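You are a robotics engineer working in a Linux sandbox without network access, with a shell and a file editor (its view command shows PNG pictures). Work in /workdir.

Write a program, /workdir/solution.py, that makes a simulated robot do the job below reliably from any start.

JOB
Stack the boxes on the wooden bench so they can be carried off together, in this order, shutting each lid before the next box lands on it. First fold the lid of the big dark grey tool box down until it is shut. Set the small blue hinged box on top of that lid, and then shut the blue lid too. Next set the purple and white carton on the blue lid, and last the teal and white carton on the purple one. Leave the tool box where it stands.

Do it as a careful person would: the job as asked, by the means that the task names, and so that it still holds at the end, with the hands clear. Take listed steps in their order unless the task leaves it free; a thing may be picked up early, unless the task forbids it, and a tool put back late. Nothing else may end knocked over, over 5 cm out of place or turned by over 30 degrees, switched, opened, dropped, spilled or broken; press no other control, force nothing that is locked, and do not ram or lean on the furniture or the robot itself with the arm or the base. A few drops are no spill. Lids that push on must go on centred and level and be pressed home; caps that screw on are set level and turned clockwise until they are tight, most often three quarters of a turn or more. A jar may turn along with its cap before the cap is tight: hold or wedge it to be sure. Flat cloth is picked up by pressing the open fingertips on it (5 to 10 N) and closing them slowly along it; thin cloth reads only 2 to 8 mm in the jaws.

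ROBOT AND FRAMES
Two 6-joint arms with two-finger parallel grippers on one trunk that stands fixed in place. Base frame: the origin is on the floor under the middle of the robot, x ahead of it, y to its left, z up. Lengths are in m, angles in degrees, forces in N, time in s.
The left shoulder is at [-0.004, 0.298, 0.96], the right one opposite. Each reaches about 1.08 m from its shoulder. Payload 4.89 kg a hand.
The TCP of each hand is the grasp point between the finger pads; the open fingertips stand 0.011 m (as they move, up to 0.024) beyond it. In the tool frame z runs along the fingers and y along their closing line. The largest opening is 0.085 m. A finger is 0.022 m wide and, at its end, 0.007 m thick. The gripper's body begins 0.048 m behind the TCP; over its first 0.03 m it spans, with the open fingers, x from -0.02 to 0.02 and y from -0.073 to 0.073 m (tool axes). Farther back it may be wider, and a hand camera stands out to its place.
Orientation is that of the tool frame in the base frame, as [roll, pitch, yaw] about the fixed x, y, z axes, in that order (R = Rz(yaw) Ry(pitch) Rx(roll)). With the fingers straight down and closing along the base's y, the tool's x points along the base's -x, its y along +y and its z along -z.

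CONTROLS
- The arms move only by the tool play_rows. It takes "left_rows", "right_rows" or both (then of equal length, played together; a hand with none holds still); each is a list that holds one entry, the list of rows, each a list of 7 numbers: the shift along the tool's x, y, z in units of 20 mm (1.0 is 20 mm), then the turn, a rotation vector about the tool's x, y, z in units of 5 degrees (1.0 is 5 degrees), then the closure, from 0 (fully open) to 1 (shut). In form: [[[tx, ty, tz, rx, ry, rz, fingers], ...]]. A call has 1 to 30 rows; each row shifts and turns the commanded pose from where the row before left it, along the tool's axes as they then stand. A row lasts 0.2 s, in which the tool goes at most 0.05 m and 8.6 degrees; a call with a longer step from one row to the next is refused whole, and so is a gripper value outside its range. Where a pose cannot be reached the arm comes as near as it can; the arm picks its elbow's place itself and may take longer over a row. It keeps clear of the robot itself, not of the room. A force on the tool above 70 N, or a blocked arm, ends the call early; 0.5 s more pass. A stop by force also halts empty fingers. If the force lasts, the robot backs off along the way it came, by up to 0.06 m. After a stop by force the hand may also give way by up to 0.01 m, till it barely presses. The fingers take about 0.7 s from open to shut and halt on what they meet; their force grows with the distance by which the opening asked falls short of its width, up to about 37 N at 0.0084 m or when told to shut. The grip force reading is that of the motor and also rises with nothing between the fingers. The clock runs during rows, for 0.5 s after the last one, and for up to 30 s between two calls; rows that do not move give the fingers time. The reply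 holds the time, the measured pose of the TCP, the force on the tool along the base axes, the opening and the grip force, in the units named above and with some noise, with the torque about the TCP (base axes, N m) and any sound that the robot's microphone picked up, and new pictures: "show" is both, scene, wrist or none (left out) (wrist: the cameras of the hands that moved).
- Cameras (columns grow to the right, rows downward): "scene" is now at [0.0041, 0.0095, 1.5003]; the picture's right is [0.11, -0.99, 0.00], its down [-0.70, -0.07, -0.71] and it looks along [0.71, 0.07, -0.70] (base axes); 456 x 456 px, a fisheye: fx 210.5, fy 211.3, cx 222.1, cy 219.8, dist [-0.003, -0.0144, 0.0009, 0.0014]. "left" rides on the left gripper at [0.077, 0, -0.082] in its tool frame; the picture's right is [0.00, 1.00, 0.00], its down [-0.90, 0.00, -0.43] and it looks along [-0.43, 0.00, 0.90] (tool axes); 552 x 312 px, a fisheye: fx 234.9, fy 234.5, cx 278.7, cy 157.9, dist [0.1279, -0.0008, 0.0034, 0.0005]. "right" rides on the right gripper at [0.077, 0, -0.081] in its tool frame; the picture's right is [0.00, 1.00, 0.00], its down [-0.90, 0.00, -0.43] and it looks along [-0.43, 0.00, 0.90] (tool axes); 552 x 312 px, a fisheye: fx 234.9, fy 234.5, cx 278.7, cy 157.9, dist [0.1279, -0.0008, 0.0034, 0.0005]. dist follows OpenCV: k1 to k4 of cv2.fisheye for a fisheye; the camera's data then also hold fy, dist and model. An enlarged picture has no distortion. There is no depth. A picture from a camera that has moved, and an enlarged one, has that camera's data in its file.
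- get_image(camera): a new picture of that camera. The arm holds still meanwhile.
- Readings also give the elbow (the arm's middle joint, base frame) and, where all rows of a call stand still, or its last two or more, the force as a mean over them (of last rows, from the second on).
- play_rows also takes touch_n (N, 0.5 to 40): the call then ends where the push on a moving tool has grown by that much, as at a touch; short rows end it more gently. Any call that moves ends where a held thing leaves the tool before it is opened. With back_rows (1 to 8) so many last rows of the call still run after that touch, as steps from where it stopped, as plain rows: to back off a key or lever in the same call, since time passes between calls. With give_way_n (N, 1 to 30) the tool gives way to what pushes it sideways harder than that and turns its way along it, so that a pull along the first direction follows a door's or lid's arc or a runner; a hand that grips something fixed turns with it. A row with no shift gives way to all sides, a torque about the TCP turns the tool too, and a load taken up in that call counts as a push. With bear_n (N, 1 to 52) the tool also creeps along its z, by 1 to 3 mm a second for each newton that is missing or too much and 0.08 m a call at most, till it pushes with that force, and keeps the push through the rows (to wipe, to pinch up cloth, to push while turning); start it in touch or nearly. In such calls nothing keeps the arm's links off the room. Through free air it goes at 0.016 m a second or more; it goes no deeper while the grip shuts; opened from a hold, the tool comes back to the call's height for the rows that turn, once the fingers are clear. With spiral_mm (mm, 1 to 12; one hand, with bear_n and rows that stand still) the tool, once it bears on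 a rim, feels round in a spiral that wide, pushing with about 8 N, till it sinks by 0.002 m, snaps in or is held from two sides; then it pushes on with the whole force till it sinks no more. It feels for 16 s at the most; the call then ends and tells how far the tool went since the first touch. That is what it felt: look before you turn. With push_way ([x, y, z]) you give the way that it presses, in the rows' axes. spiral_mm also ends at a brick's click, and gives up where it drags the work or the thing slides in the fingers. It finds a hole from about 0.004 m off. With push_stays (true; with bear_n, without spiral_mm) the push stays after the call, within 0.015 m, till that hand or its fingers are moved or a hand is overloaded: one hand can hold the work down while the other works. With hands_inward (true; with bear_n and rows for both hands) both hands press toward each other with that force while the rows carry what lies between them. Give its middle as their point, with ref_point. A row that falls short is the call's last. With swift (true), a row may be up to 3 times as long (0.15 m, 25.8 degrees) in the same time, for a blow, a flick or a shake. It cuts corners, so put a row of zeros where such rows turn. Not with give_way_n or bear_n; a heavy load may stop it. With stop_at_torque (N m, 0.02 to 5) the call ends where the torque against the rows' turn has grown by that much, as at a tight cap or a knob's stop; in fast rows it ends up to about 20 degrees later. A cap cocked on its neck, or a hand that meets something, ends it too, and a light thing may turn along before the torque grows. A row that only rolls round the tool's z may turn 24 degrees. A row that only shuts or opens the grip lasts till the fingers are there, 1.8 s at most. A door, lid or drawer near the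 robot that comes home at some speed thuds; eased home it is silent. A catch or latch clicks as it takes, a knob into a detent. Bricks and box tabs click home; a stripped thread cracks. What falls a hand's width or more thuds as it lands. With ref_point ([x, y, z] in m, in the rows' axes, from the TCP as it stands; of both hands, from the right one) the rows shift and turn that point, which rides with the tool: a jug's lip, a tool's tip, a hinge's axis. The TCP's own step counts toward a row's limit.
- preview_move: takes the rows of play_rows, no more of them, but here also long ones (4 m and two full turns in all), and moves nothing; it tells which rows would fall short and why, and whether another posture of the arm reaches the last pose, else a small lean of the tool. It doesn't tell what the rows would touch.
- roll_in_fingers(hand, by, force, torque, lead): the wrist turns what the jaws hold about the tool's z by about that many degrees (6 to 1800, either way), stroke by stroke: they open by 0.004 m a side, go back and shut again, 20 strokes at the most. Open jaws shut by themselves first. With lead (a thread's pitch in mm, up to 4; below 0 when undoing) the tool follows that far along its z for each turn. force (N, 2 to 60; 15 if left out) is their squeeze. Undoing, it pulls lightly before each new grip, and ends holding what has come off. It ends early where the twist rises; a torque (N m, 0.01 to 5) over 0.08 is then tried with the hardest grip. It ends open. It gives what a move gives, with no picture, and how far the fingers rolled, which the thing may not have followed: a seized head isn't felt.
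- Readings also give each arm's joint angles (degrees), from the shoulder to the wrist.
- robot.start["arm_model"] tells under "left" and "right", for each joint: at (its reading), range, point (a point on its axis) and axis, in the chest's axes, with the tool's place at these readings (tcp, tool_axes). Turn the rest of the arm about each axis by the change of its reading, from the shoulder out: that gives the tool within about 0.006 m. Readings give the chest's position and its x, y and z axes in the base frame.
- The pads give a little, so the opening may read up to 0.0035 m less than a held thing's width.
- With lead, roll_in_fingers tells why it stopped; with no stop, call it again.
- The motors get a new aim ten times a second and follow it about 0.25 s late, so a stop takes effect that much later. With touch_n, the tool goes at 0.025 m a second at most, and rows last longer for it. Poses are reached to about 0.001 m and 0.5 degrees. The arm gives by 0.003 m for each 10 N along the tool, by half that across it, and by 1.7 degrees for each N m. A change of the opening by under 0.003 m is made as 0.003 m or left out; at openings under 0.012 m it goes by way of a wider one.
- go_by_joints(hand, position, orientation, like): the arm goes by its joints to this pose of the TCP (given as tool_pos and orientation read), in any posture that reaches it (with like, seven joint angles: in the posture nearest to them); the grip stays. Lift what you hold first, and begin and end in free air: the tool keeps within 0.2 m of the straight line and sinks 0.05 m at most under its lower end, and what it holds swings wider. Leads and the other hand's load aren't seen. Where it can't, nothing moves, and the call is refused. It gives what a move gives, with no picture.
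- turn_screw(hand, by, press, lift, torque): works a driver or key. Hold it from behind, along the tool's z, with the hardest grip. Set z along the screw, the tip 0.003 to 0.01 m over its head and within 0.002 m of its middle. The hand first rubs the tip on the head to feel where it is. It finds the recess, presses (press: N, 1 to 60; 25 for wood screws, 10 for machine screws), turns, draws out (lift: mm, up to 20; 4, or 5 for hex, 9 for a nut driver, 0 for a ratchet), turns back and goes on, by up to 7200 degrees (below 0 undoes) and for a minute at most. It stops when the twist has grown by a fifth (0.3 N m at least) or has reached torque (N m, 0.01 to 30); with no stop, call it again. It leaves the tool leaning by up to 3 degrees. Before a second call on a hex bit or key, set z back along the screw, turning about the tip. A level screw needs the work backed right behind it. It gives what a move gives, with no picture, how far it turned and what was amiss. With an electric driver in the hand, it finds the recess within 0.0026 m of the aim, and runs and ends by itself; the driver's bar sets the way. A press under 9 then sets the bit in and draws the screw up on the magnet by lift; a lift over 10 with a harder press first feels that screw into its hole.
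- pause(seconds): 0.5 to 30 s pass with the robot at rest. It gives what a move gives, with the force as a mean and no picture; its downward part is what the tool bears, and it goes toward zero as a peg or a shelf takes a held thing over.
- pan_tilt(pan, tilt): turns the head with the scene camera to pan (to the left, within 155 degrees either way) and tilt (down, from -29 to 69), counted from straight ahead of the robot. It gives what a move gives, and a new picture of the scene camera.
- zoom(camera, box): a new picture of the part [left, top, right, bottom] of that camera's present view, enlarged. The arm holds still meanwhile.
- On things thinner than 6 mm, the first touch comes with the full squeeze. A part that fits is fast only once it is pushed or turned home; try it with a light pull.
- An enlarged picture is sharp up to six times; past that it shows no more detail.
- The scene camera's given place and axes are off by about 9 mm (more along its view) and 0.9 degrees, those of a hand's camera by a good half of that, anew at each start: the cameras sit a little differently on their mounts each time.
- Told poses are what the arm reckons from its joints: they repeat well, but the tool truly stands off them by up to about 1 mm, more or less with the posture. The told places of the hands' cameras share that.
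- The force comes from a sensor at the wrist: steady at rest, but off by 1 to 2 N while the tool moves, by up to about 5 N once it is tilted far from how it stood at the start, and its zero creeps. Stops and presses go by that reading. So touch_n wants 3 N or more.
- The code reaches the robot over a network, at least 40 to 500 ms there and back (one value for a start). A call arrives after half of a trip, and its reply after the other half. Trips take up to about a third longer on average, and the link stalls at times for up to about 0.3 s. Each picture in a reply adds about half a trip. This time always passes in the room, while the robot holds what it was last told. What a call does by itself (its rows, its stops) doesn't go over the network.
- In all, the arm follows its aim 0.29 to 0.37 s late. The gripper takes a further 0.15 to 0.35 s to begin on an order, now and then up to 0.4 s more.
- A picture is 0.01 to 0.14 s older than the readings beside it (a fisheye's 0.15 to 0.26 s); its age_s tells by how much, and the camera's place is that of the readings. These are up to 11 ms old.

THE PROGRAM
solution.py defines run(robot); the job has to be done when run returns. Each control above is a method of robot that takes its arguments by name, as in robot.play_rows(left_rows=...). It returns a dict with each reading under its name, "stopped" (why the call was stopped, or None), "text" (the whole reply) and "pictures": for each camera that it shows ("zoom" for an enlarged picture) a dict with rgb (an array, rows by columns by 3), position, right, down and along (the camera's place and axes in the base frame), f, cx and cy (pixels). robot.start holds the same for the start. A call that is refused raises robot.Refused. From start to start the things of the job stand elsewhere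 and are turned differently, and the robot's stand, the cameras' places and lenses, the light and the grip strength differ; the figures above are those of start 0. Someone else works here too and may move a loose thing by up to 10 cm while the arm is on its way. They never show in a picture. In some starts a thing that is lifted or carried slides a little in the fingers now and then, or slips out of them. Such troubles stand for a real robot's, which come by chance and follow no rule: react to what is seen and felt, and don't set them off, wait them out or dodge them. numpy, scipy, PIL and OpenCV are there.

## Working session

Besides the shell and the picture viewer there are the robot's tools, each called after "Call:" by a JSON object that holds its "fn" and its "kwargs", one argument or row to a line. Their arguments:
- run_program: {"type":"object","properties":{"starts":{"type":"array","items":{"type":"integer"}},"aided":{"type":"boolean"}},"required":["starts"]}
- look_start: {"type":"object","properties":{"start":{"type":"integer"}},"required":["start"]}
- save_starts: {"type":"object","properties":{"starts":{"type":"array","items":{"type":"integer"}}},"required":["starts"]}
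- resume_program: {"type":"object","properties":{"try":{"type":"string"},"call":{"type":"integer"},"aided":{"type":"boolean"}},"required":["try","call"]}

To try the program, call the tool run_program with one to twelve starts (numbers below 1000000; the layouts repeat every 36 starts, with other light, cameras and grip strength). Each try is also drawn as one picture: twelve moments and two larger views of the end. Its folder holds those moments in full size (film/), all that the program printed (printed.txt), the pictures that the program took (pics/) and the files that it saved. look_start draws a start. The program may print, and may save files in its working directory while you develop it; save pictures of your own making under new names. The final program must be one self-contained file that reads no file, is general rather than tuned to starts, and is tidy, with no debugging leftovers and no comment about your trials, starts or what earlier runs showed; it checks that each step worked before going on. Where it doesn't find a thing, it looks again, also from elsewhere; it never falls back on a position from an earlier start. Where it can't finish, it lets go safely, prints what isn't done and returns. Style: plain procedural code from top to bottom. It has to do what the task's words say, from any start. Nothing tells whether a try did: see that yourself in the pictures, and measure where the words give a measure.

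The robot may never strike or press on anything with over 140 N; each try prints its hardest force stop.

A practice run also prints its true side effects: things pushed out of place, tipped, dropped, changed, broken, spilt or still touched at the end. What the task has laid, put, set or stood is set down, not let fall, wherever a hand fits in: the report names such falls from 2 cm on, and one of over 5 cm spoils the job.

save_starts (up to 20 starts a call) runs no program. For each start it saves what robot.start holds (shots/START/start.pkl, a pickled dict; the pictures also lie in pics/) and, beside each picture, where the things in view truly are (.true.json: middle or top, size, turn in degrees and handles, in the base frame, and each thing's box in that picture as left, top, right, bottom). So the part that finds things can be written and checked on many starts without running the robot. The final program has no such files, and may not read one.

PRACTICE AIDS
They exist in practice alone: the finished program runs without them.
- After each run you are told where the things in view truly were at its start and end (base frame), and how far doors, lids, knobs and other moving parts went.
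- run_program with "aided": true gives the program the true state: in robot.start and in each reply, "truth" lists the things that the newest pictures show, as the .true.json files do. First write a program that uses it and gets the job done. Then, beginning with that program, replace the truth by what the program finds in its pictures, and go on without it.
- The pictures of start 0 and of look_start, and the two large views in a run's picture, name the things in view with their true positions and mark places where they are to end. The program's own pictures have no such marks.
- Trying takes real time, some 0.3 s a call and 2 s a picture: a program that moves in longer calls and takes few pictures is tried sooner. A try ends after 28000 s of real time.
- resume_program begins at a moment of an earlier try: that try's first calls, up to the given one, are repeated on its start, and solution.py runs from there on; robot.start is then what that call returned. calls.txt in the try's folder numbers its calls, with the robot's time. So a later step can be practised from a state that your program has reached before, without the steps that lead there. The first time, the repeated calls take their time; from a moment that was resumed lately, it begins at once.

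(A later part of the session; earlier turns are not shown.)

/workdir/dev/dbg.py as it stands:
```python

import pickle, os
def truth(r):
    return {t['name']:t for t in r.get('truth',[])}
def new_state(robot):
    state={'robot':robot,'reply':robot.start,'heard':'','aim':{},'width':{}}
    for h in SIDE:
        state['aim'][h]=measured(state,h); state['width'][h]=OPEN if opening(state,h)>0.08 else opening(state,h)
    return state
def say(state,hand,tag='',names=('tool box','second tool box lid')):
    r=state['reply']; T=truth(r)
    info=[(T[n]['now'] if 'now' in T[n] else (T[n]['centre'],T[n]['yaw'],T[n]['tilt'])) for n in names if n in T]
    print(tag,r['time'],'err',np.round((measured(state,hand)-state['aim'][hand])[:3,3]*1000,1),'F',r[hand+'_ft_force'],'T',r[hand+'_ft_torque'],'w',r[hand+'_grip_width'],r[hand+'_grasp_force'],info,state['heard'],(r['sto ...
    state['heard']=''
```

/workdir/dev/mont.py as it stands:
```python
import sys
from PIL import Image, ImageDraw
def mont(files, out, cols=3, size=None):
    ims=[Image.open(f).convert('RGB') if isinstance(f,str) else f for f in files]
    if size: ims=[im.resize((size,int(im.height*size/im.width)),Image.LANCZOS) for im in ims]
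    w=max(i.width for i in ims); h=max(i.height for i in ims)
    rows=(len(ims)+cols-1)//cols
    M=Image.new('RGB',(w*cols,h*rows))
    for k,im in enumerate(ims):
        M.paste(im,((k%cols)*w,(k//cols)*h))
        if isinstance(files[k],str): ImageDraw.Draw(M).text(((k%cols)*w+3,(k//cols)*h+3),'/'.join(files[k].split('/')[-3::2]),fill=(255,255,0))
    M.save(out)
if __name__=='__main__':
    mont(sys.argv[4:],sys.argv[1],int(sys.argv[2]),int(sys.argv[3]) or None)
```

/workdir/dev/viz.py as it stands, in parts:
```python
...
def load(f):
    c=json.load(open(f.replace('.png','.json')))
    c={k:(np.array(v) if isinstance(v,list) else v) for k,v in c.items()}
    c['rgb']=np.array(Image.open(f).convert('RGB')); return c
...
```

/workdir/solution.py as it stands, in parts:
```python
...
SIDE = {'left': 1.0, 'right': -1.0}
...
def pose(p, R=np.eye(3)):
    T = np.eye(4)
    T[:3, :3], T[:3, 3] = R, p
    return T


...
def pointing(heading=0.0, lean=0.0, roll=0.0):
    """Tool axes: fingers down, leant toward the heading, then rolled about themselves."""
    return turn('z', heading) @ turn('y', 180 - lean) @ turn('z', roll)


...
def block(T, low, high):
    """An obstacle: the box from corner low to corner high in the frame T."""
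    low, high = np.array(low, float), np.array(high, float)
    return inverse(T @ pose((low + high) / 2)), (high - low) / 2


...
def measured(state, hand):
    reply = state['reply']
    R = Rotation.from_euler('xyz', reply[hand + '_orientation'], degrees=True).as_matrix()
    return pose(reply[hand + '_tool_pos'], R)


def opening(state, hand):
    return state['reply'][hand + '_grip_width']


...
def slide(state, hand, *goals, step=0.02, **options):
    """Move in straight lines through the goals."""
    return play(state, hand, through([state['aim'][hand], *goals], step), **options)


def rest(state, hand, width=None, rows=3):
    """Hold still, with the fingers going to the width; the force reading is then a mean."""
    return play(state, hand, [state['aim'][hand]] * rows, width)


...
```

View /workdir/pics/m.png

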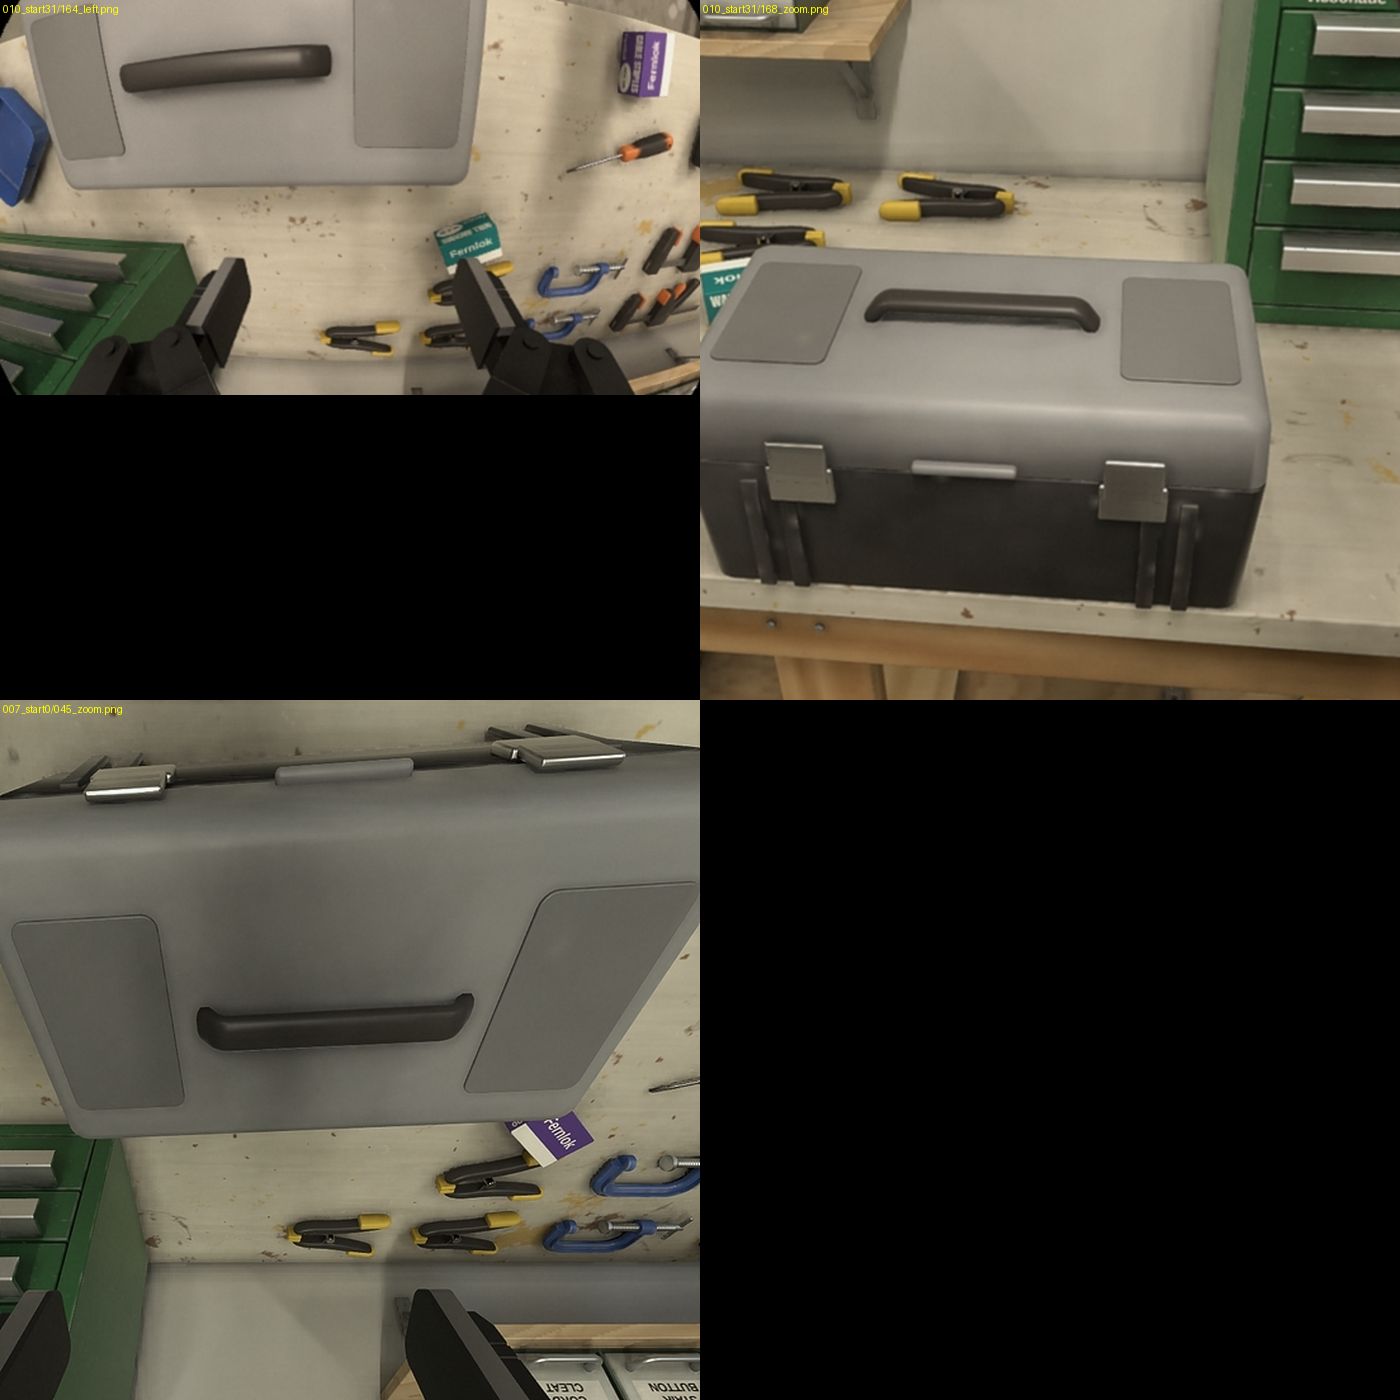

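```bash
cd /workdir && python3 - <<'EOF'
import pickle,json,glob,numpy as np
s=pickle.load(open('shots/0/start.pkl','rb'))
print(s.keys())
for j in s['arm_model']['left']['joints'] if 'joints' in s['arm_model']['left'] else s['arm_model']['left'].items(): print(j)
for k in range(36):
    T={}
    for f in glob.glob(f'shots/{k}/pics/*.true.json'):
        for t in json.load(open(f))['things']: T[t['name']]=t
    def c(n): return (T[n]['centre'][:2],T[n].get('yaw')) if n in T else None
    print(k,T['second tool box lid']['pivot'][:2] if 'second tool box lid' in T else None,c('lunch box'),c('staple carton'),c('anchor carton'),[(n[:10],T[n]['centre']) for n in T if 'drawer' in n][:2])
EOF
```

```text
dict_keys(['stopped', 'text', 'time', 'left_tool_pos', 'left_orientation', 'left_ft_force', 'left_ft_torque', 'left_grip_width', 'left_grasp_force', 'left_joint angles', 'left_elbow', 'right_tool_pos', 'right_orientation', 'right_ft_force', 'right_ft_torque', 'right_grip_width', 'right_grasp_force', 'right_joint angles', 'right_elbow', 'chest position', 'chest axes', 'head pan, tilt', 'pictures', 'arm_model'])
('at', [27.71, 0.22, 0.0, 55.11, 55.39, 89.97, 27.7])
('range', [[-170.0, 170.0], [-95.0, 112.0], [0.0, 0.0], [2.0, 164.0], [-66.0, 273.0], [-170.0, 170.0], [-175.0, 175.0]])
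('point', [[0.06, 0.42, 0.0], [-0.0042, 0.2978, 0.0], [-0.0042, 0.2978, 0.0], [0.0582, 0.413, 0.425], [0.3437, 0.2631, 0.648], [0.2846, 0.1507, 0.648], [0.3732, 0.1041, 0.5481]])
('axis', [[0.0, 0.0, -1.0], [0.4649, 0.8853, 0.0], [0.0, 0.0, 0.0], [0.4649, 0.8853, 0.0], [-0.4649, -0.8853, 0.0], [0.8853, -0.4649, 0.001], [-0.0007, 0.0009, 1.0]])
('slides', [False, False, False, False, False, False, False])
('tcp', [0.3733, 0.104, 0.406])
('tool_axes', [[-1.0, 0.0002, -0.0007], [0.0002, 1.0, -0.0009], [0.0007, -0.0009, -1.0]])
0 [0.921, 0.1] ([0.695, -0.445], 81.0) ([0.975, 0.422], 49.0) ([0.713, 0.374], 113.0) []
1 [0.939, 0.05] ([0.733, -0.5], 104.0) ([0.714, 0.338], -53.0) None []
2 [0.892, 0.1] ([0.744, -0.411], 128.0) ([0.637, 0.391], 162.0) ([0.68, 0.546], 13.0) []
3 [0.876, -0.028] ([0.778, -0.592], 29.0) ([0.66, 0.469], -128.0) ([0.698, 0.236], 14.0) []
4 [0.876, 0.131] ([0.731, -0.37], 167.0) ([0.732, 0.565], 154.0) ([0.842, 0.399], 17.0) []
5 [0.876, 0.133] ([0.73, -0.326], 171.0) ([0.714, 0.484], 98.0) ([0.811, 0.482], -69.0) []
6 [0.921, 0.0] ([0.713, -0.365], 178.0) ([0.682, 0.436], -114.0) ([0.99, 0.183], -27.0) []
7 [0.876, 0.138] ([0.753, -0.289], -81.0) ([0.659, 0.683], -151.0) ([0.962, 0.479], -54.0) []
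8 [0.926, 0.11] ([0.772, -0.408], 136.0) ([0.72, 0.502], -41.0) ([0.746, 0.616], -20.0) []
9 [0.873, 0.05] ([0.827, -0.493], -6.0) ([0.821, 0.327], 88.0) ([0.968, 0.232], -51.0) []
10 [0.876, 0.052] ([0.744, -0.507], 60.0) ([0.659, 0.337], 44.0) ([0.847, 0.326], 180.0) []
11 [0.914, 0.05] ([0.744, -0.464], 176.0) ([0.712, 0.436], 122.0) ([0.916, 0.325], -132.0) []
12 [0.888, 0.0] ([0.692, -0.549], -130.0) ([0.863, 0.363], -150.0) ([0.7, 0.471], 95.0) []
13 [0.927, 0.05] ([0.705, -0.345], -153.0) ([0.639, 0.144], 98.0) ([0.975, 0.356], 91.0) []
14 [0.863, 0.05] ([0.702, -0.54], 68.0) ([0.705, 0.385], 92.0) ([0.65, 0.553], -124.0) []
15 [0.876, 0.083] ([0.735, -0.339], -58.0) ([0.663, 0.442], 76.0) ([0.761, 0.409], 115.0) []
16 [0.926, 0.106] ([0.846, -0.215], -162.0) ([0.698, 0.42], 166.0) ([0.784, 0.555], -83.0) []
17 [0.826, 0.092] ([0.673, -0.421], 38.0) ([0.632, 0.597], 138.0) ([0.914, 0.436], -133.0) []
18 [0.826, 0.05] ([0.732, -0.356], -53.0) ([0.673, 0.403], -172.0) ([0.822, 0.336], -19.0) []
19 [0.826, 0.105] ([0.738, -0.326], -5.0) ([0.613, 0.396], 38.0) ([0.83, 0.454], 76.0) []
20 [0.919, 0.05] ([0.745, -0.466], -42.0) ([0.967, 0.397], -101.0) None []
21 [0.876, 0.036] ([0.797, -0.452], -73.0) ([0.71, 0.421], -127.0) ([0.992, 0.383], 107.0) []
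22 [0.871, 0.1] ([0.893, -0.255], 99.0) ([0.703, 0.423], -87.0) ([0.908, 0.398], -77.0) []
23 [0.876, 0.044] ([0.723, -0.53], -20.0) ([0.761, 0.349], 102.0) ([0.928, 0.323], -75.0) []
24 [0.876, 0.069] ([0.721, -0.307], -148.0) ([0.726, 0.355], -132.0) ([0.879, 0.43], 37.0) []
25 [0.826, 0.067] ([0.677, -0.382], 108.0) ([0.641, 0.472], 26.0) ([0.811, 0.406], 119.0) []
26 [0.859, 0.05] ([0.721, -0.427], 39.0) ([0.847, 0.351], 62.0) ([0.724, 0.51], -18.0) []
27 [0.935, 0.1] ([0.788, -0.5], -123.0) ([0.751, 0.48], 122.0) None []
28 [0.849, 0.05] ([0.791, -0.419], -146.0) ([0.9, 0.355], 34.0) None []
29 [0.876, 0.032] ([0.715, -0.421], -166.0) ([0.931, 0.295], 147.0) None []
30 [0.873, 0.1] ([0.819, -0.273], -126.0) ([0.687, 0.4], 90.0) ([0.802, 0.421], -34.0) []
31 [0.784, 0.1] ([0.739, -0.427], 132.0) ([0.623, 0.621], -172.0) ([0.921, 0.38], 113.0) []
32 [0.826, 0.003] ([0.754, -0.554], -6.0) ([0.681, 0.3], -45.0) ([0.843, 0.34], -115.0) []
33 [0.831, 0.0] ([0.759, -0.435], 45.0) ([0.744, 0.363], -78.0) ([0.882, 0.246], -82.0) []
34 [0.827, 0.1] ([0.8, -0.396], -165.0) ([0.654, 0.471], -118.0) ([0.933, 0.473], 94.0) []
35 [0.891, 0.05] ([0.812, -0.495], -8.0) ([0.762, 0.528], -69.0) ([0.998, 0.299], 158.0) []
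```

```bash
cd /workdir && python3 - <<'EOF'
import pickle,numpy as np
s=pickle.load(open('shots/0/start.pkl','rb'))
print({k:(v if k!='rgb' else v.shape) for k,v in s['pictures']['left'].items()})
EOF
cat runs/003_start0/pics/015_zoom.json; echo; cat runs/003_start0/pics/013_left.json; echo; grep -n "zoom" dev/e1.py dev/e2.py | head -20
```

```text
{'position': array([0.297 , 0.1042, 1.4478]), 'right': array([ 8.e-04,  1.e+00, -7.e-04]), 'down': array([ 9.024e-01, -4.000e-04,  4.309e-01]), 'along': array([ 4.309e-01, -9.000e-04, -9.024e-01]), 'f': 234.9, 'cx': 278.7, 'cy': 157.9, 'fy': 234.5, 'dist': array([ 0.1279, -0.0008,  0.0034,  0.0005]), 'model': 'fisheye', 'age_s': 0.184, 'rgb': (312, 552, 3)}
{"position": [0.6806, 0.4219, 1.2493], "right": [-0.0037, 0.9999, 0.0095], "down": [0.7089, -0.0041, 0.7053], "along": [0.7053, 0.0094, -0.7088], "f": 576.1, "cx": 284.0, "cy": 386.2, "age_s": 0.198}
{"position": [0.6806, 0.4218, 1.2494], "right": [-0.0036, 1.0, 0.0094], "down": [0.7087, -0.0041, 0.7055], "along": [0.7055, 0.0092, -0.7086], "f": 234.9, "cx": 278.7, "cy": 157.9, "fy": 234.5, "dist": [0.1279, -0.0008, 0.0034, 0.0005], "model": "fisheye", "age_s": 0.201}
dev/e1.py:13:        z=robot.zoom(camera='scene',box=[int(u-h),int(v-h),int(u+h),int(v+h)])
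dev/e1.py:14:        print(z['text'], {k:(v if k!='rgb' else v.shape) for k,v in z['pictures']['zoom'].items()}, z.keys())
dev/e1.py:16:    z=robot.zoom(camera='left',box=[176,20,376,220])
dev/e1.py:17:    print(z['text'], {k:(v if k!='rgb' else v.shape) for k,v in z['pictures']['zoom'].items()})
dev/e1.py:19:    z=robot.zoom(camera='right',box=[150,0,400,200])
dev/e1.py:20:    print(z['text'], {k:(v if k!='rgb' else v.shape) for k,v in z['pictures']['zoom'].items()})
dev/e2.py:4:def zoom_on(robot,camname,c,h):
dev/e2.py:8:    return robot.zoom(camera=camname,box=[int(max(0,u-h)),int(max(0,v-h)),int(min(W,u+h)),int(min(H,v+h))])
dev/e2.py:15:    zoom_on(robot,'right',[0.95,-0.1,1.12],100)
dev/e2.py:16:    zoom_on(robot,'right',[0.75,-0.1,1.0],70)
dev/e2.py:24:    zoom_on(robot,'right',[0.95,0.1,1.2],80)
dev/e2.py:25:    zoom_on(robot,'left',[1.0,0.2,1.2],100)
```

```bash
cd /workdir && cat > dev/e9.py <<'EOF'
def obstacles(state,hand): return [block(np.eye(4),[0.52,-1,0],[1.5,1.5,1.27])]
LOG=[]
def keep(tag,r,state):
    p=list(r['pictures'].values())[0]
    LOG.append({'tag':tag,'pic':p,'truth':r.get('truth'),'tool':{h:measured(state,h) for h in SIDE},'w':{h:opening(state,h) for h in SIDE}})
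def run(robot):
    state=new_state(robot)
    for h in SIDE:
        slide(state,h,pose([0.42,0.66*SIDE[h],1.38],pointing()),step=0.045)
    r=robot.pan_tilt(pan=0,tilt=33); state['reply']=r; keep('scene',r,state)
    for box in ([60,150,200,290],[158,135,298,275],[256,150,396,290]):
        keep('zoom',robot.zoom(camera='scene',box=box),state)
    for h in SIDE:
        slide(state,h,pose([0.55,0.5*SIDE[h],1.45],pointing(0,65)),step=0.045)
        rest(state,h)
        keep('wall '+h,robot.get_image(camera=h),state)
        keep('fingers '+h,robot.zoom(camera=h,box=[156,66,396,306]),state)
    h='left'
    slide(state,h,pose([0.68,0.42,1.33],pointing(0,0)),step=0.045); rest(state,h)
    keep('over',robot.get_image(camera=h),state)
    keep('overzoom',robot.zoom(camera=h,box=[120,0,432,312]),state)
    pickle.dump(LOG,open('log.pkl','wb'))
EOF
cat src/10* src/20* src/30* dev/dbg.py dev/e9.py > solution.py
```

```text
(no output)
```

Call:
{"fn": "run_program", "kwargs": {
  "starts": [0,1,2],
  "aided": true
}}

```text
start 0: the program ran to its end; ended at 27 s after 18 calls; force stops 0; side effects: none; picture: runs/011_start0/film.png
truly, at the start (base frame, m): second tool box lid middle [0.99, 0.1, 1.117], turned to 105.0 degrees (shut 0.0, open 105.0); lunch box middle [0.695, -0.445, 0.921], turned 81.0 degrees; lunch box lid middle [0.584, -0.428, 1.01], turned to 105.0 degrees (shut 0.0, open 105.0); staple carton middle [0.975, 0.422, 0.922], turned 49.0 degrees; anchor carton middle [0.713, 0.374, 0.922], turned 113.0 degrees
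truly, at the end (base frame, m): second tool box lid middle [0.99, 0.1, 1.117], turned to 105.0 degrees (shut 0.0, open 105.0); lunch box middle [0.695, -0.445, 0.921], turned 81.0 degrees; lunch box lid middle [0.584, -0.428, 1.01], turned to 105.0 degrees (shut 0.0, open 105.0); staple carton middle [0.975, 0.422, 0.922], turned 49.0 degrees; anchor carton middle [0.713, 0.374, 0.922], turned 113.0 degrees
truly, parts that move: second tool box lid turns from 0 (shut) to 105 (open) degrees: 105 at the start, 105 to 105 on the way, 105 at the end; lunch box lid turns from 0 (shut) to 105 (open) degrees: 105 at the start, 105 to 105 on the way, 105 at the end

start 1: the program ran to its end; ended at 28 s after 18 calls; force stops 0; side effects: none; picture: runs/011_start1/film.png
truly, at the start (base frame, m): second tool box lid middle [1.008, 0.05, 1.117], turned to 105.0 degrees (shut 0.0, open 105.0); lunch box middle [0.733, -0.5, 0.921], turned 104.0 degrees; lunch box lid middle [0.625, -0.528, 1.01], turned to 105.0 degrees (shut 0.0, open 105.0); staple carton middle [0.714, 0.338, 0.922], turned -53.0 degrees
truly, at the end (base frame, m): second tool box lid middle [1.008, 0.05, 1.117], turned to 105.0 degrees (shut 0.0, open 105.0); lunch box middle [0.733, -0.5, 0.921], turned 104.0 degrees; lunch box lid middle [0.625, -0.528, 1.01], turned to 105.0 degrees (shut 0.0, open 105.0); staple carton middle [0.714, 0.338, 0.922], turned -53.0 degrees; anchor carton middle [1.011, 0.222, 0.922], turned 0.0 degrees
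truly, parts that move: second tool box lid turns from 0 (shut) to 105 (open) degrees: 105 at the start, 105 to 105 on the way, 105 at the end; lunch box lid turns from 0 (shut) to 105 (open) degrees: 105 at the start, 105 to 105 on the way, 105 at the end

start 2: the program ran to its end; ended at 19 s after 18 calls; force stops 0; side effects: none; picture: runs/011_start2/film.png
truly, at the start (base frame, m): second tool box lid middle [0.961, 0.1, 1.117], turned to 105.0 degrees (shut 0.0, open 105.0); lunch box middle [0.744, -0.411, 0.921], turned 128.0 degrees; lunch box lid middle [0.656, -0.48, 1.01], turned to 105.0 degrees (shut 0.0, open 105.0); staple carton middle [0.637, 0.391, 0.922], turned 162.0 degrees; anchor carton middle [0.68, 0.546, 0.922], turned 13.0 degrees
truly, at the end (base frame, m): second tool box lid middle [0.961, 0.1, 1.117], turned to 105.0 degrees (shut 0.0, open 105.0); lunch box middle [0.744, -0.411, 0.921], turned 128.0 degrees; lunch box lid middle [0.656, -0.48, 1.01], turned to 105.0 degrees (shut 0.0, open 105.0); staple carton middle [0.637, 0.391, 0.922], turned 162.0 degrees; anchor carton middle [0.68, 0.546, 0.922], turned 13.0 degrees
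truly, parts that move: second tool box lid turns from 0 (shut) to 105 (open) degrees: 105 at the start, 105 to 105 on the way, 105 at the end; lunch box lid turns from 0 (shut) to 105 (open) degrees: 105 at the start, 105 to 105 on the way, 105 at the end
```

```bash
cd /workdir; ls runs/011_start0 runs/011_start0/pics; python3 dev/mont.py pics/m.png 4 456 $(ls runs/011_start1/pics/*.png | grep -v 000_) $(ls runs/011_start2/pics/*zoom.png | tail -3)
```

```text
runs/011_start0:
calls.txt
film
film.png
log.pkl
pics
printed.txt
solution.py

runs/011_start0/pics:
000_left.json
000_left.png
000_right.json
000_right.png
000_scene.json
000_scene.png
004_scene.json
004_scene.png
005_zoom.json
005_zoom.png
006_zoom.json
006_zoom.png
007_zoom.json
007_zoom.png
011_left.json
011_left.png
012_zoom.json
012_zoom.png
016_right.json
016_right.png
017_zoom.json
017_zoom.png
021_left.json
021_left.png
022_zoom.json
022_zoom.png
```

View /workdir/pics/m.png

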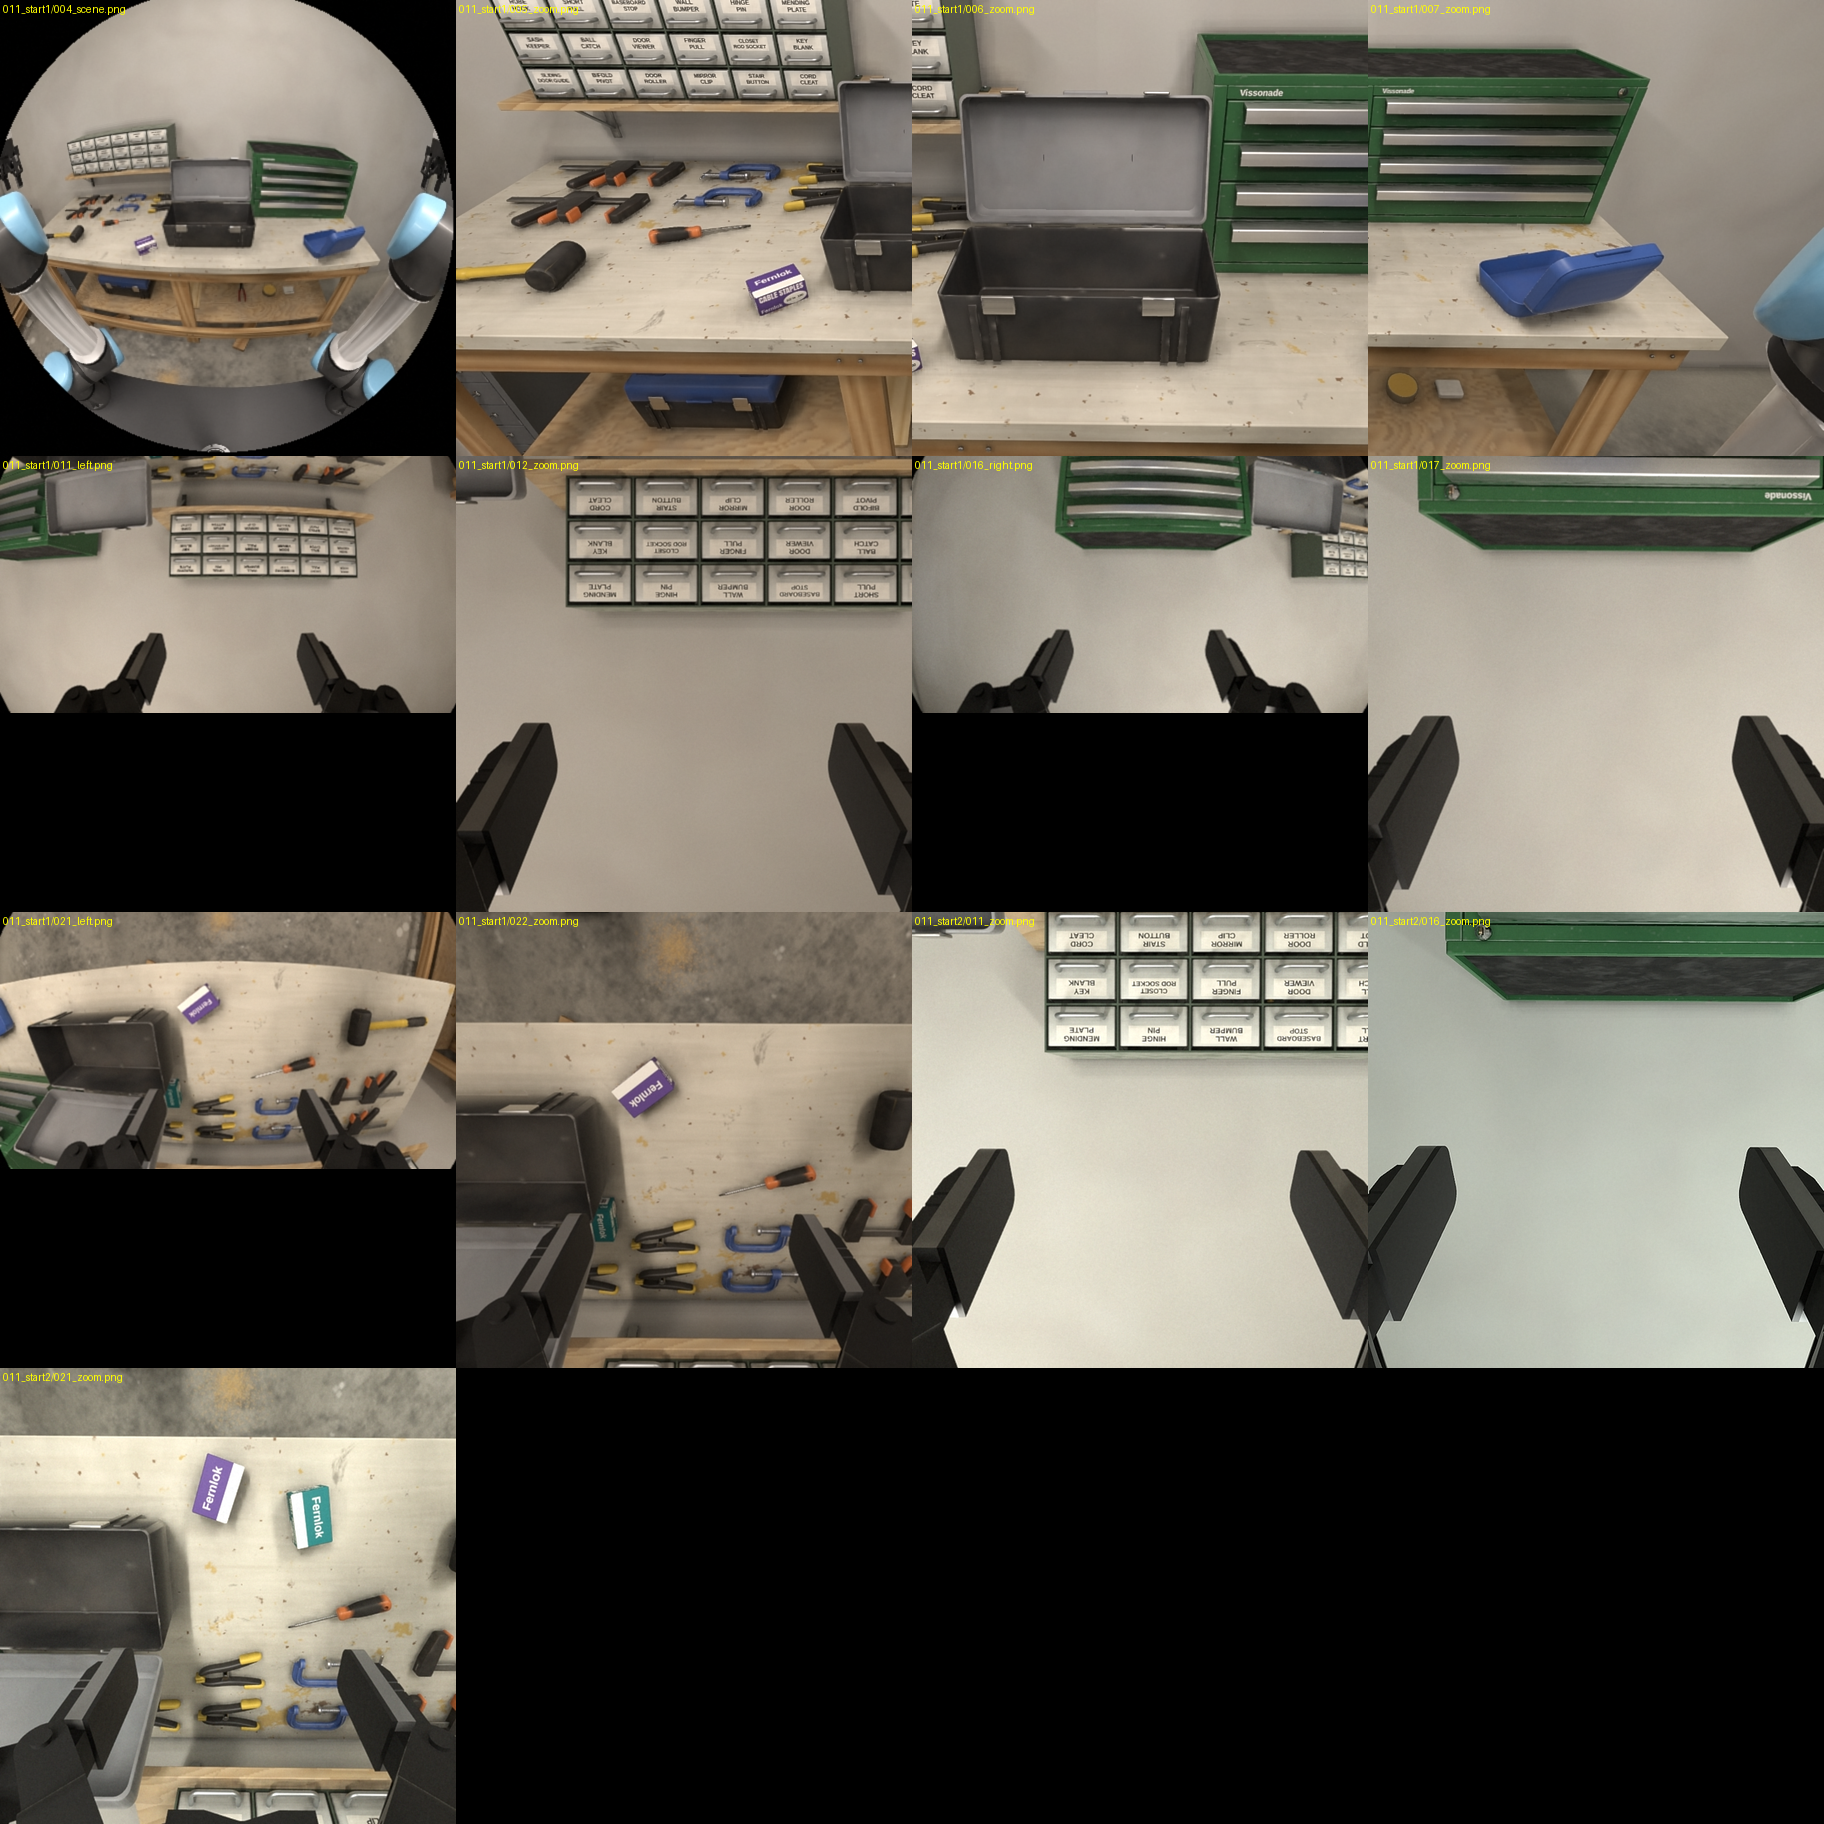

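Call:
{"fn": "run_program", "kwargs": {
  "starts": [20,27,28,29,6,13,16,22,31,35,9,3],
  "aided": true
}}

```text
start 20: the program ran to its end; ended at 25 s after 18 calls; force stops 0; side effects: none; picture: runs/012_start20/film.png
truly, at the start (base frame, m): second tool box lid middle [0.988, 0.05, 1.117], turned to 105.0 degrees (shut 0.0, open 105.0); lunch box middle [0.745, -0.466, 0.921], turned -42.0 degrees; lunch box lid middle [0.819, -0.382, 1.01], turned to 105.0 degrees (shut 0.0, open 105.0); staple carton middle [0.967, 0.397, 0.922], turned -101.0 degrees
truly, at the end (base frame, m): second tool box lid middle [0.988, 0.05, 1.117], turned to 105.0 degrees (shut 0.0, open 105.0); lunch box middle [0.745, -0.466, 0.921], turned -42.0 degrees; lunch box lid middle [0.819, -0.382, 1.01], turned to 105.0 degrees (shut 0.0, open 105.0); staple carton middle [0.967, 0.397, 0.922], turned -101.0 degrees; anchor carton middle [0.988, 0.196, 0.922], turned -52.0 degrees
truly, parts that move: second tool box lid turns from 0 (shut) to 105 (open) degrees: 105 at the start, 105 to 105 on the way, 105 at the end; lunch box lid turns from 0 (shut) to 105 (open) degrees: 105 at the start, 105 to 105 on the way, 105 at the end

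start 27: the program ran to its end; ended at 23 s after 18 calls; force stops 0; side effects: none; picture: runs/012_start27/film.png
truly, at the start (base frame, m): second tool box lid middle [1.004, 0.1, 1.117], turned to 105.0 degrees (shut 0.0, open 105.0); lunch box middle [0.788, -0.5, 0.921], turned -123.0 degrees; lunch box lid middle [0.882, -0.561, 1.01], turned to 105.0 degrees (shut 0.0, open 105.0); staple carton middle [0.751, 0.48, 0.922], turned 122.0 degrees
truly, at the end (base frame, m): second tool box lid middle [1.004, 0.1, 1.117], turned to 105.0 degrees (shut 0.0, open 105.0); lunch box middle [0.788, -0.5, 0.921], turned -123.0 degrees; lunch box lid middle [0.882, -0.561, 1.01], turned to 105.0 degrees (shut 0.0, open 105.0); staple carton middle [0.751, 0.48, 0.922], turned 122.0 degrees; anchor carton middle [1.019, 0.248, 0.922], turned 123.0 degrees
truly, parts that move: second tool box lid turns from 0 (shut) to 105 (open) degrees: 105 at the start, 105 to 105 on the way, 105 at the end; lunch box lid turns from 0 (shut) to 105 (open) degrees: 105 at the start, 105 to 105 on the way, 105 at the end

start 28: the program ran to its end; ended at 22 s after 18 calls; force stops 0; side effects: none; picture: runs/012_start28/film.png
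truly, at the start (base frame, m): second tool box lid middle [0.918, 0.05, 1.117], turned to 105.0 degrees (shut 0.0, open 105.0); lunch box middle [0.791, -0.419, 0.921], turned -146.0 degrees; lunch box lid middle [0.854, -0.511, 1.01], turned to 105.0 degrees (shut 0.0, open 105.0); staple carton middle [0.9, 0.355, 0.922], turned 34.0 degrees
truly, at the end (base frame, m): second tool box lid middle [0.918, 0.05, 1.117], turned to 105.0 degrees (shut 0.0, open 105.0); lunch box middle [0.791, -0.419, 0.921], turned -146.0 degrees; lunch box lid middle [0.854, -0.511, 1.01], turned to 105.0 degrees (shut 0.0, open 105.0); staple carton middle [0.9, 0.355, 0.922], turned 34.0 degrees; anchor carton middle [0.929, 0.189, 0.922], turned 112.0 degrees
truly, parts that move: second tool box lid turns from 0 (shut) to 105 (open) degrees: 105 at the start, 105 to 105 on the way, 105 at the end; lunch box lid turns from 0 (shut) to 105 (open) degrees: 105 at the start, 105 to 105 on the way, 105 at the end

start 29: the program ran to its end; ended at 21 s after 18 calls; force stops 0; side effects: none; picture: runs/012_start29/film.png
truly, at the start (base frame, m): second tool box lid middle [0.945, 0.032, 1.117], turned to 105.0 degrees (shut 0.0, open 105.0); lunch box middle [0.715, -0.421, 0.921], turned -166.0 degrees; lunch box lid middle [0.742, -0.529, 1.01], turned to 105.0 degrees (shut 0.0, open 105.0); staple carton middle [0.931, 0.295, 0.922], turned 147.0 degrees
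truly, at the end (base frame, m): second tool box lid middle [0.945, 0.032, 1.117], turned to 105.0 degrees (shut 0.0, open 105.0); lunch box middle [0.715, -0.421, 0.921], turned -166.0 degrees; lunch box lid middle [0.742, -0.529, 1.01], turned to 105.0 degrees (shut 0.0, open 105.0); staple carton middle [0.931, 0.295, 0.922], turned 147.0 degrees; anchor carton middle [0.959, 0.175, 0.922], turned -100.0 degrees
truly, parts that move: second tool box lid turns from 0 (shut) to 105 (open) degrees: 105 at the start, 105 to 105 on the way, 105 at the end; lunch box lid turns from 0 (shut) to 105 (open) degrees: 105 at the start, 105 to 105 on the way, 105 at the end

start 6: the program ran to its end; ended at 22 s after 18 calls; force stops 0; side effects: none; picture: runs/012_start6/film.png
truly, at the start (base frame, m): second tool box lid middle [0.99, 0.0, 1.117], turned to 105.0 degrees (shut 0.0, open 105.0); lunch box middle [0.713, -0.365, 0.921], turned 178.0 degrees; lunch box lid middle [0.71, -0.477, 1.01], turned to 105.0 degrees (shut 0.0, open 105.0); staple carton middle [0.682, 0.436, 0.922], turned -114.0 degrees; anchor carton middle [0.99, 0.183, 0.922], turned -27.0 degrees
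truly, at the end (base frame, m): second tool box lid middle [0.99, 0.0, 1.117], turned to 105.0 degrees (shut 0.0, open 105.0); lunch box middle [0.713, -0.365, 0.921], turned 178.0 degrees; lunch box lid middle [0.71, -0.477, 1.01], turned to 105.0 degrees (shut 0.0, open 105.0); staple carton middle [0.682, 0.436, 0.922], turned -114.0 degrees; anchor carton middle [0.99, 0.183, 0.922], turned -27.0 degrees
truly, parts that move: second tool box lid turns from 0 (shut) to 105 (open) degrees: 105 at the start, 105 to 105 on the way, 105 at the end; lunch box lid turns from 0 (shut) to 105 (open) degrees: 105 at the start, 105 to 105 on the way, 105 at the end

start 13: the program ran to its end; ended at 22 s after 18 calls; force stops 0; side effects: none; picture: runs/012_start13/film.png
truly, at the start (base frame, m): second tool box lid middle [0.996, 0.05, 1.117], turned to 105.0 degrees (shut 0.0, open 105.0); lunch box middle [0.705, -0.345, 0.921], turned -153.0 degrees; lunch box lid middle [0.756, -0.445, 1.01], turned to 105.0 degrees (shut 0.0, open 105.0); staple carton middle [0.639, 0.144, 0.922], turned 98.0 degrees; anchor carton middle [0.975, 0.356, 0.922], turned 91.0 degrees
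truly, at the end (base frame, m): second tool box lid middle [0.996, 0.05, 1.117], turned to 105.0 degrees (shut 0.0, open 105.0); lunch box middle [0.705, -0.345, 0.921], turned -153.0 degrees; lunch box lid middle [0.756, -0.445, 1.01], turned to 105.0 degrees (shut 0.0, open 105.0); staple carton middle [0.639, 0.144, 0.922], turned 98.0 degrees; anchor carton middle [0.975, 0.356, 0.922], turned 91.0 degrees
truly, parts that move: second tool box lid turns from 0 (shut) to 105 (open) degrees: 105 at the start, 105 to 105 on the way, 105 at the end; lunch box lid turns from 0 (shut) to 105 (open) degrees: 105 at the start, 105 to 105 on the way, 105 at the end

start 16: the program ran to its end; ended at 24 s after 18 calls; force stops 0; side effects: none; picture: runs/012_start16/film.png
truly, at the start (base frame, m): second tool box lid middle [0.995, 0.106, 1.117], turned to 105.0 degrees (shut 0.0, open 105.0); lunch box middle [0.846, -0.215, 0.921], turned -162.0 degrees; lunch box lid middle [0.88, -0.321, 1.01], turned to 105.0 degrees (shut 0.0, open 105.0); staple carton middle [0.698, 0.42, 0.922], turned 166.0 degrees; anchor carton middle [0.784, 0.555, 0.922], turned -83.0 degrees
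truly, at the end (base frame, m): second tool box lid middle [0.995, 0.106, 1.117], turned to 105.0 degrees (shut 0.0, open 105.0); lunch box middle [0.846, -0.215, 0.921], turned -162.0 degrees; lunch box lid middle [0.88, -0.321, 1.01], turned to 105.0 degrees (shut 0.0, open 105.0); staple carton middle [0.698, 0.42, 0.922], turned 166.0 degrees; anchor carton middle [0.784, 0.555, 0.922], turned -83.0 degrees
truly, parts that move: second tool box lid turns from 0 (shut) to 105 (open) degrees: 105 at the start, 105 to 105 on the way, 105 at the end; lunch box lid turns from 0 (shut) to 105 (open) degrees: 105 at the start, 105 to 105 on the way, 105 at the end

start 22: the program ran to its end; ended at 23 s after 18 calls; force stops 0; side effects: none; picture: runs/012_start22/film.png
truly, at the start (base frame, m): second tool box lid middle [0.94, 0.1, 1.117], turned to 105.0 degrees (shut 0.0, open 105.0); lunch box middle [0.893, -0.255, 0.921], turned 99.0 degrees; lunch box lid middle [0.782, -0.272, 1.01], turned to 105.0 degrees (shut 0.0, open 105.0); staple carton middle [0.703, 0.423, 0.922], turned -87.0 degrees; anchor carton middle [0.908, 0.398, 0.922], turned -77.0 degrees
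truly, at the end (base frame, m): second tool box lid middle [0.94, 0.1, 1.117], turned to 105.0 degrees (shut 0.0, open 105.0); lunch box middle [0.893, -0.255, 0.921], turned 99.0 degrees; lunch box lid middle [0.782, -0.272, 1.01], turned to 105.0 degrees (shut 0.0, open 105.0); staple carton middle [0.703, 0.423, 0.922], turned -87.0 degrees; anchor carton middle [0.908, 0.398, 0.922], turned -77.0 degrees
truly, parts that move: second tool box lid turns from 0 (shut) to 105 (open) degrees: 105 at the start, 105 to 105 on the way, 105 at the end; lunch box lid turns from 0 (shut) to 105 (open) degrees: 105 at the start, 105 to 105 on the way, 105 at the end

start 31: the program ran to its end; ended at 23 s after 18 calls; force stops 0; side effects: none; picture: runs/012_start31/film.png
truly, at the start (base frame, m): second tool box lid middle [0.853, 0.1, 1.117], turned to 105.0 degrees (shut 0.0, open 105.0); lunch box middle [0.739, -0.427, 0.921], turned 132.0 degrees; lunch box lid middle [0.656, -0.502, 1.01], turned to 105.0 degrees (shut 0.0, open 105.0); staple carton middle [0.623, 0.621, 0.922], turned -172.0 degrees; anchor carton middle [0.921, 0.38, 0.922], turned 113.0 degrees
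truly, at the end (base frame, m): second tool box lid middle [0.853, 0.1, 1.117], turned to 105.0 degrees (shut 0.0, open 105.0); lunch box middle [0.739, -0.427, 0.921], turned 132.0 degrees; lunch box lid middle [0.656, -0.502, 1.01], turned to 105.0 degrees (shut 0.0, open 105.0); staple carton middle [0.623, 0.621, 0.922], turned -172.0 degrees; anchor carton middle [0.921, 0.38, 0.922], turned 113.0 degrees
truly, parts that move: second tool box lid turns from 0 (shut) to 105 (open) degrees: 105 at the start, 105 to 105 on the way, 105 at the end; lunch box lid turns from 0 (shut) to 105 (open) degrees: 105 at the start, 105 to 105 on the way, 105 at the end

start 35: the program ran to its end; ended at 19 s after 18 calls; force stops 0; side effects: none; picture: runs/012_start35/film.png
truly, at the start (base frame, m): second tool box lid middle [0.96, 0.05, 1.117], turned to 105.0 degrees (shut 0.0, open 105.0); lunch box middle [0.812, -0.495, 0.921], turned -8.0 degrees; lunch box lid middle [0.828, -0.384, 1.01], turned to 105.0 degrees (shut 0.0, open 105.0); staple carton middle [0.762, 0.528, 0.922], turned -69.0 degrees; anchor carton middle [0.998, 0.299, 0.922], turned 158.0 degrees
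truly, at the end (base frame, m): second tool box lid middle [0.96, 0.05, 1.117], turned to 105.0 degrees (shut 0.0, open 105.0); lunch box middle [0.812, -0.495, 0.921], turned -8.0 degrees; lunch box lid middle [0.828, -0.384, 1.01], turned to 105.0 degrees (shut 0.0, open 105.0); staple carton middle [0.762, 0.528, 0.922], turned -69.0 degrees; anchor carton middle [0.998, 0.299, 0.922], turned 158.0 degrees
truly, parts that move: second tool box lid turns from 0 (shut) to 105 (open) degrees: 105 at the start, 105 to 105 on the way, 105 at the end; lunch box lid turns from 0 (shut) to 105 (open) degrees: 105 at the start, 105 to 105 on the way, 105 at the end

start 9: the program ran to its end; ended at 23 s after 18 calls; force stops 0; side effects: none; picture: runs/012_start9/film.png
truly, at the start (base frame, m): second tool box lid middle [0.942, 0.05, 1.117], turned to 105.0 degrees (shut 0.0, open 105.0); lunch box middle [0.827, -0.493, 0.921], turned -6.0 degrees; lunch box lid middle [0.839, -0.382, 1.01], turned to 105.0 degrees (shut 0.0, open 105.0); staple carton middle [0.821, 0.327, 0.922], turned 88.0 degrees; anchor carton middle [0.968, 0.232, 0.922], turned -51.0 degrees
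truly, at the end (base frame, m): second tool box lid middle [0.942, 0.05, 1.117], turned to 105.0 degrees (shut 0.0, open 105.0); lunch box middle [0.827, -0.493, 0.921], turned -6.0 degrees; lunch box lid middle [0.839, -0.382, 1.01], turned to 105.0 degrees (shut 0.0, open 105.0); staple carton middle [0.821, 0.327, 0.922], turned 88.0 degrees; anchor carton middle [0.968, 0.232, 0.922], turned -51.0 degrees
truly, parts that move: second tool box lid turns from 0 (shut) to 105 (open) degrees: 105 at the start, 105 to 105 on the way, 105 at the end; lunch box lid turns from 0 (shut) to 105 (open) degrees: 105 at the start, 105 to 105 on the way, 105 at the end

start 3: the program ran to its end; ended at 27 s after 18 calls; force stops 0; side effects: none; picture: runs/012_start3/film.png
truly, at the start (base frame, m): second tool box lid middle [0.945, -0.028, 1.117], turned to 105.0 degrees (shut 0.0, open 105.0); lunch box middle [0.778, -0.592, 0.921], turned 29.0 degrees; lunch box lid middle [0.724, -0.494, 1.01], turned to 105.0 degrees (shut 0.0, open 105.0); staple carton middle [0.66, 0.469, 0.922], turned -128.0 degrees; anchor carton middle [0.698, 0.236, 0.922], turned 14.0 degrees
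truly, at the end (base frame, m): second tool box lid middle [0.945, -0.028, 1.117], turned to 105.0 degrees (shut 0.0, open 105.0); lunch box middle [0.778, -0.592, 0.921], turned 29.0 degrees; lunch box lid middle [0.724, -0.494, 1.01], turned to 105.0 degrees (shut 0.0, open 105.0); staple carton middle [0.66, 0.469, 0.922], turned -128.0 degrees; anchor carton middle [0.698, 0.236, 0.922], turned 14.0 degrees
truly, parts that move: second tool box lid turns from 0 (shut) to 105 (open) degrees: 105 at the start, 105 to 105 on the way, 105 at the end; lunch box lid turns from 0 (shut) to 105 (open) degrees: 105 at the start, 105 to 105 on the way, 105 at the end
```

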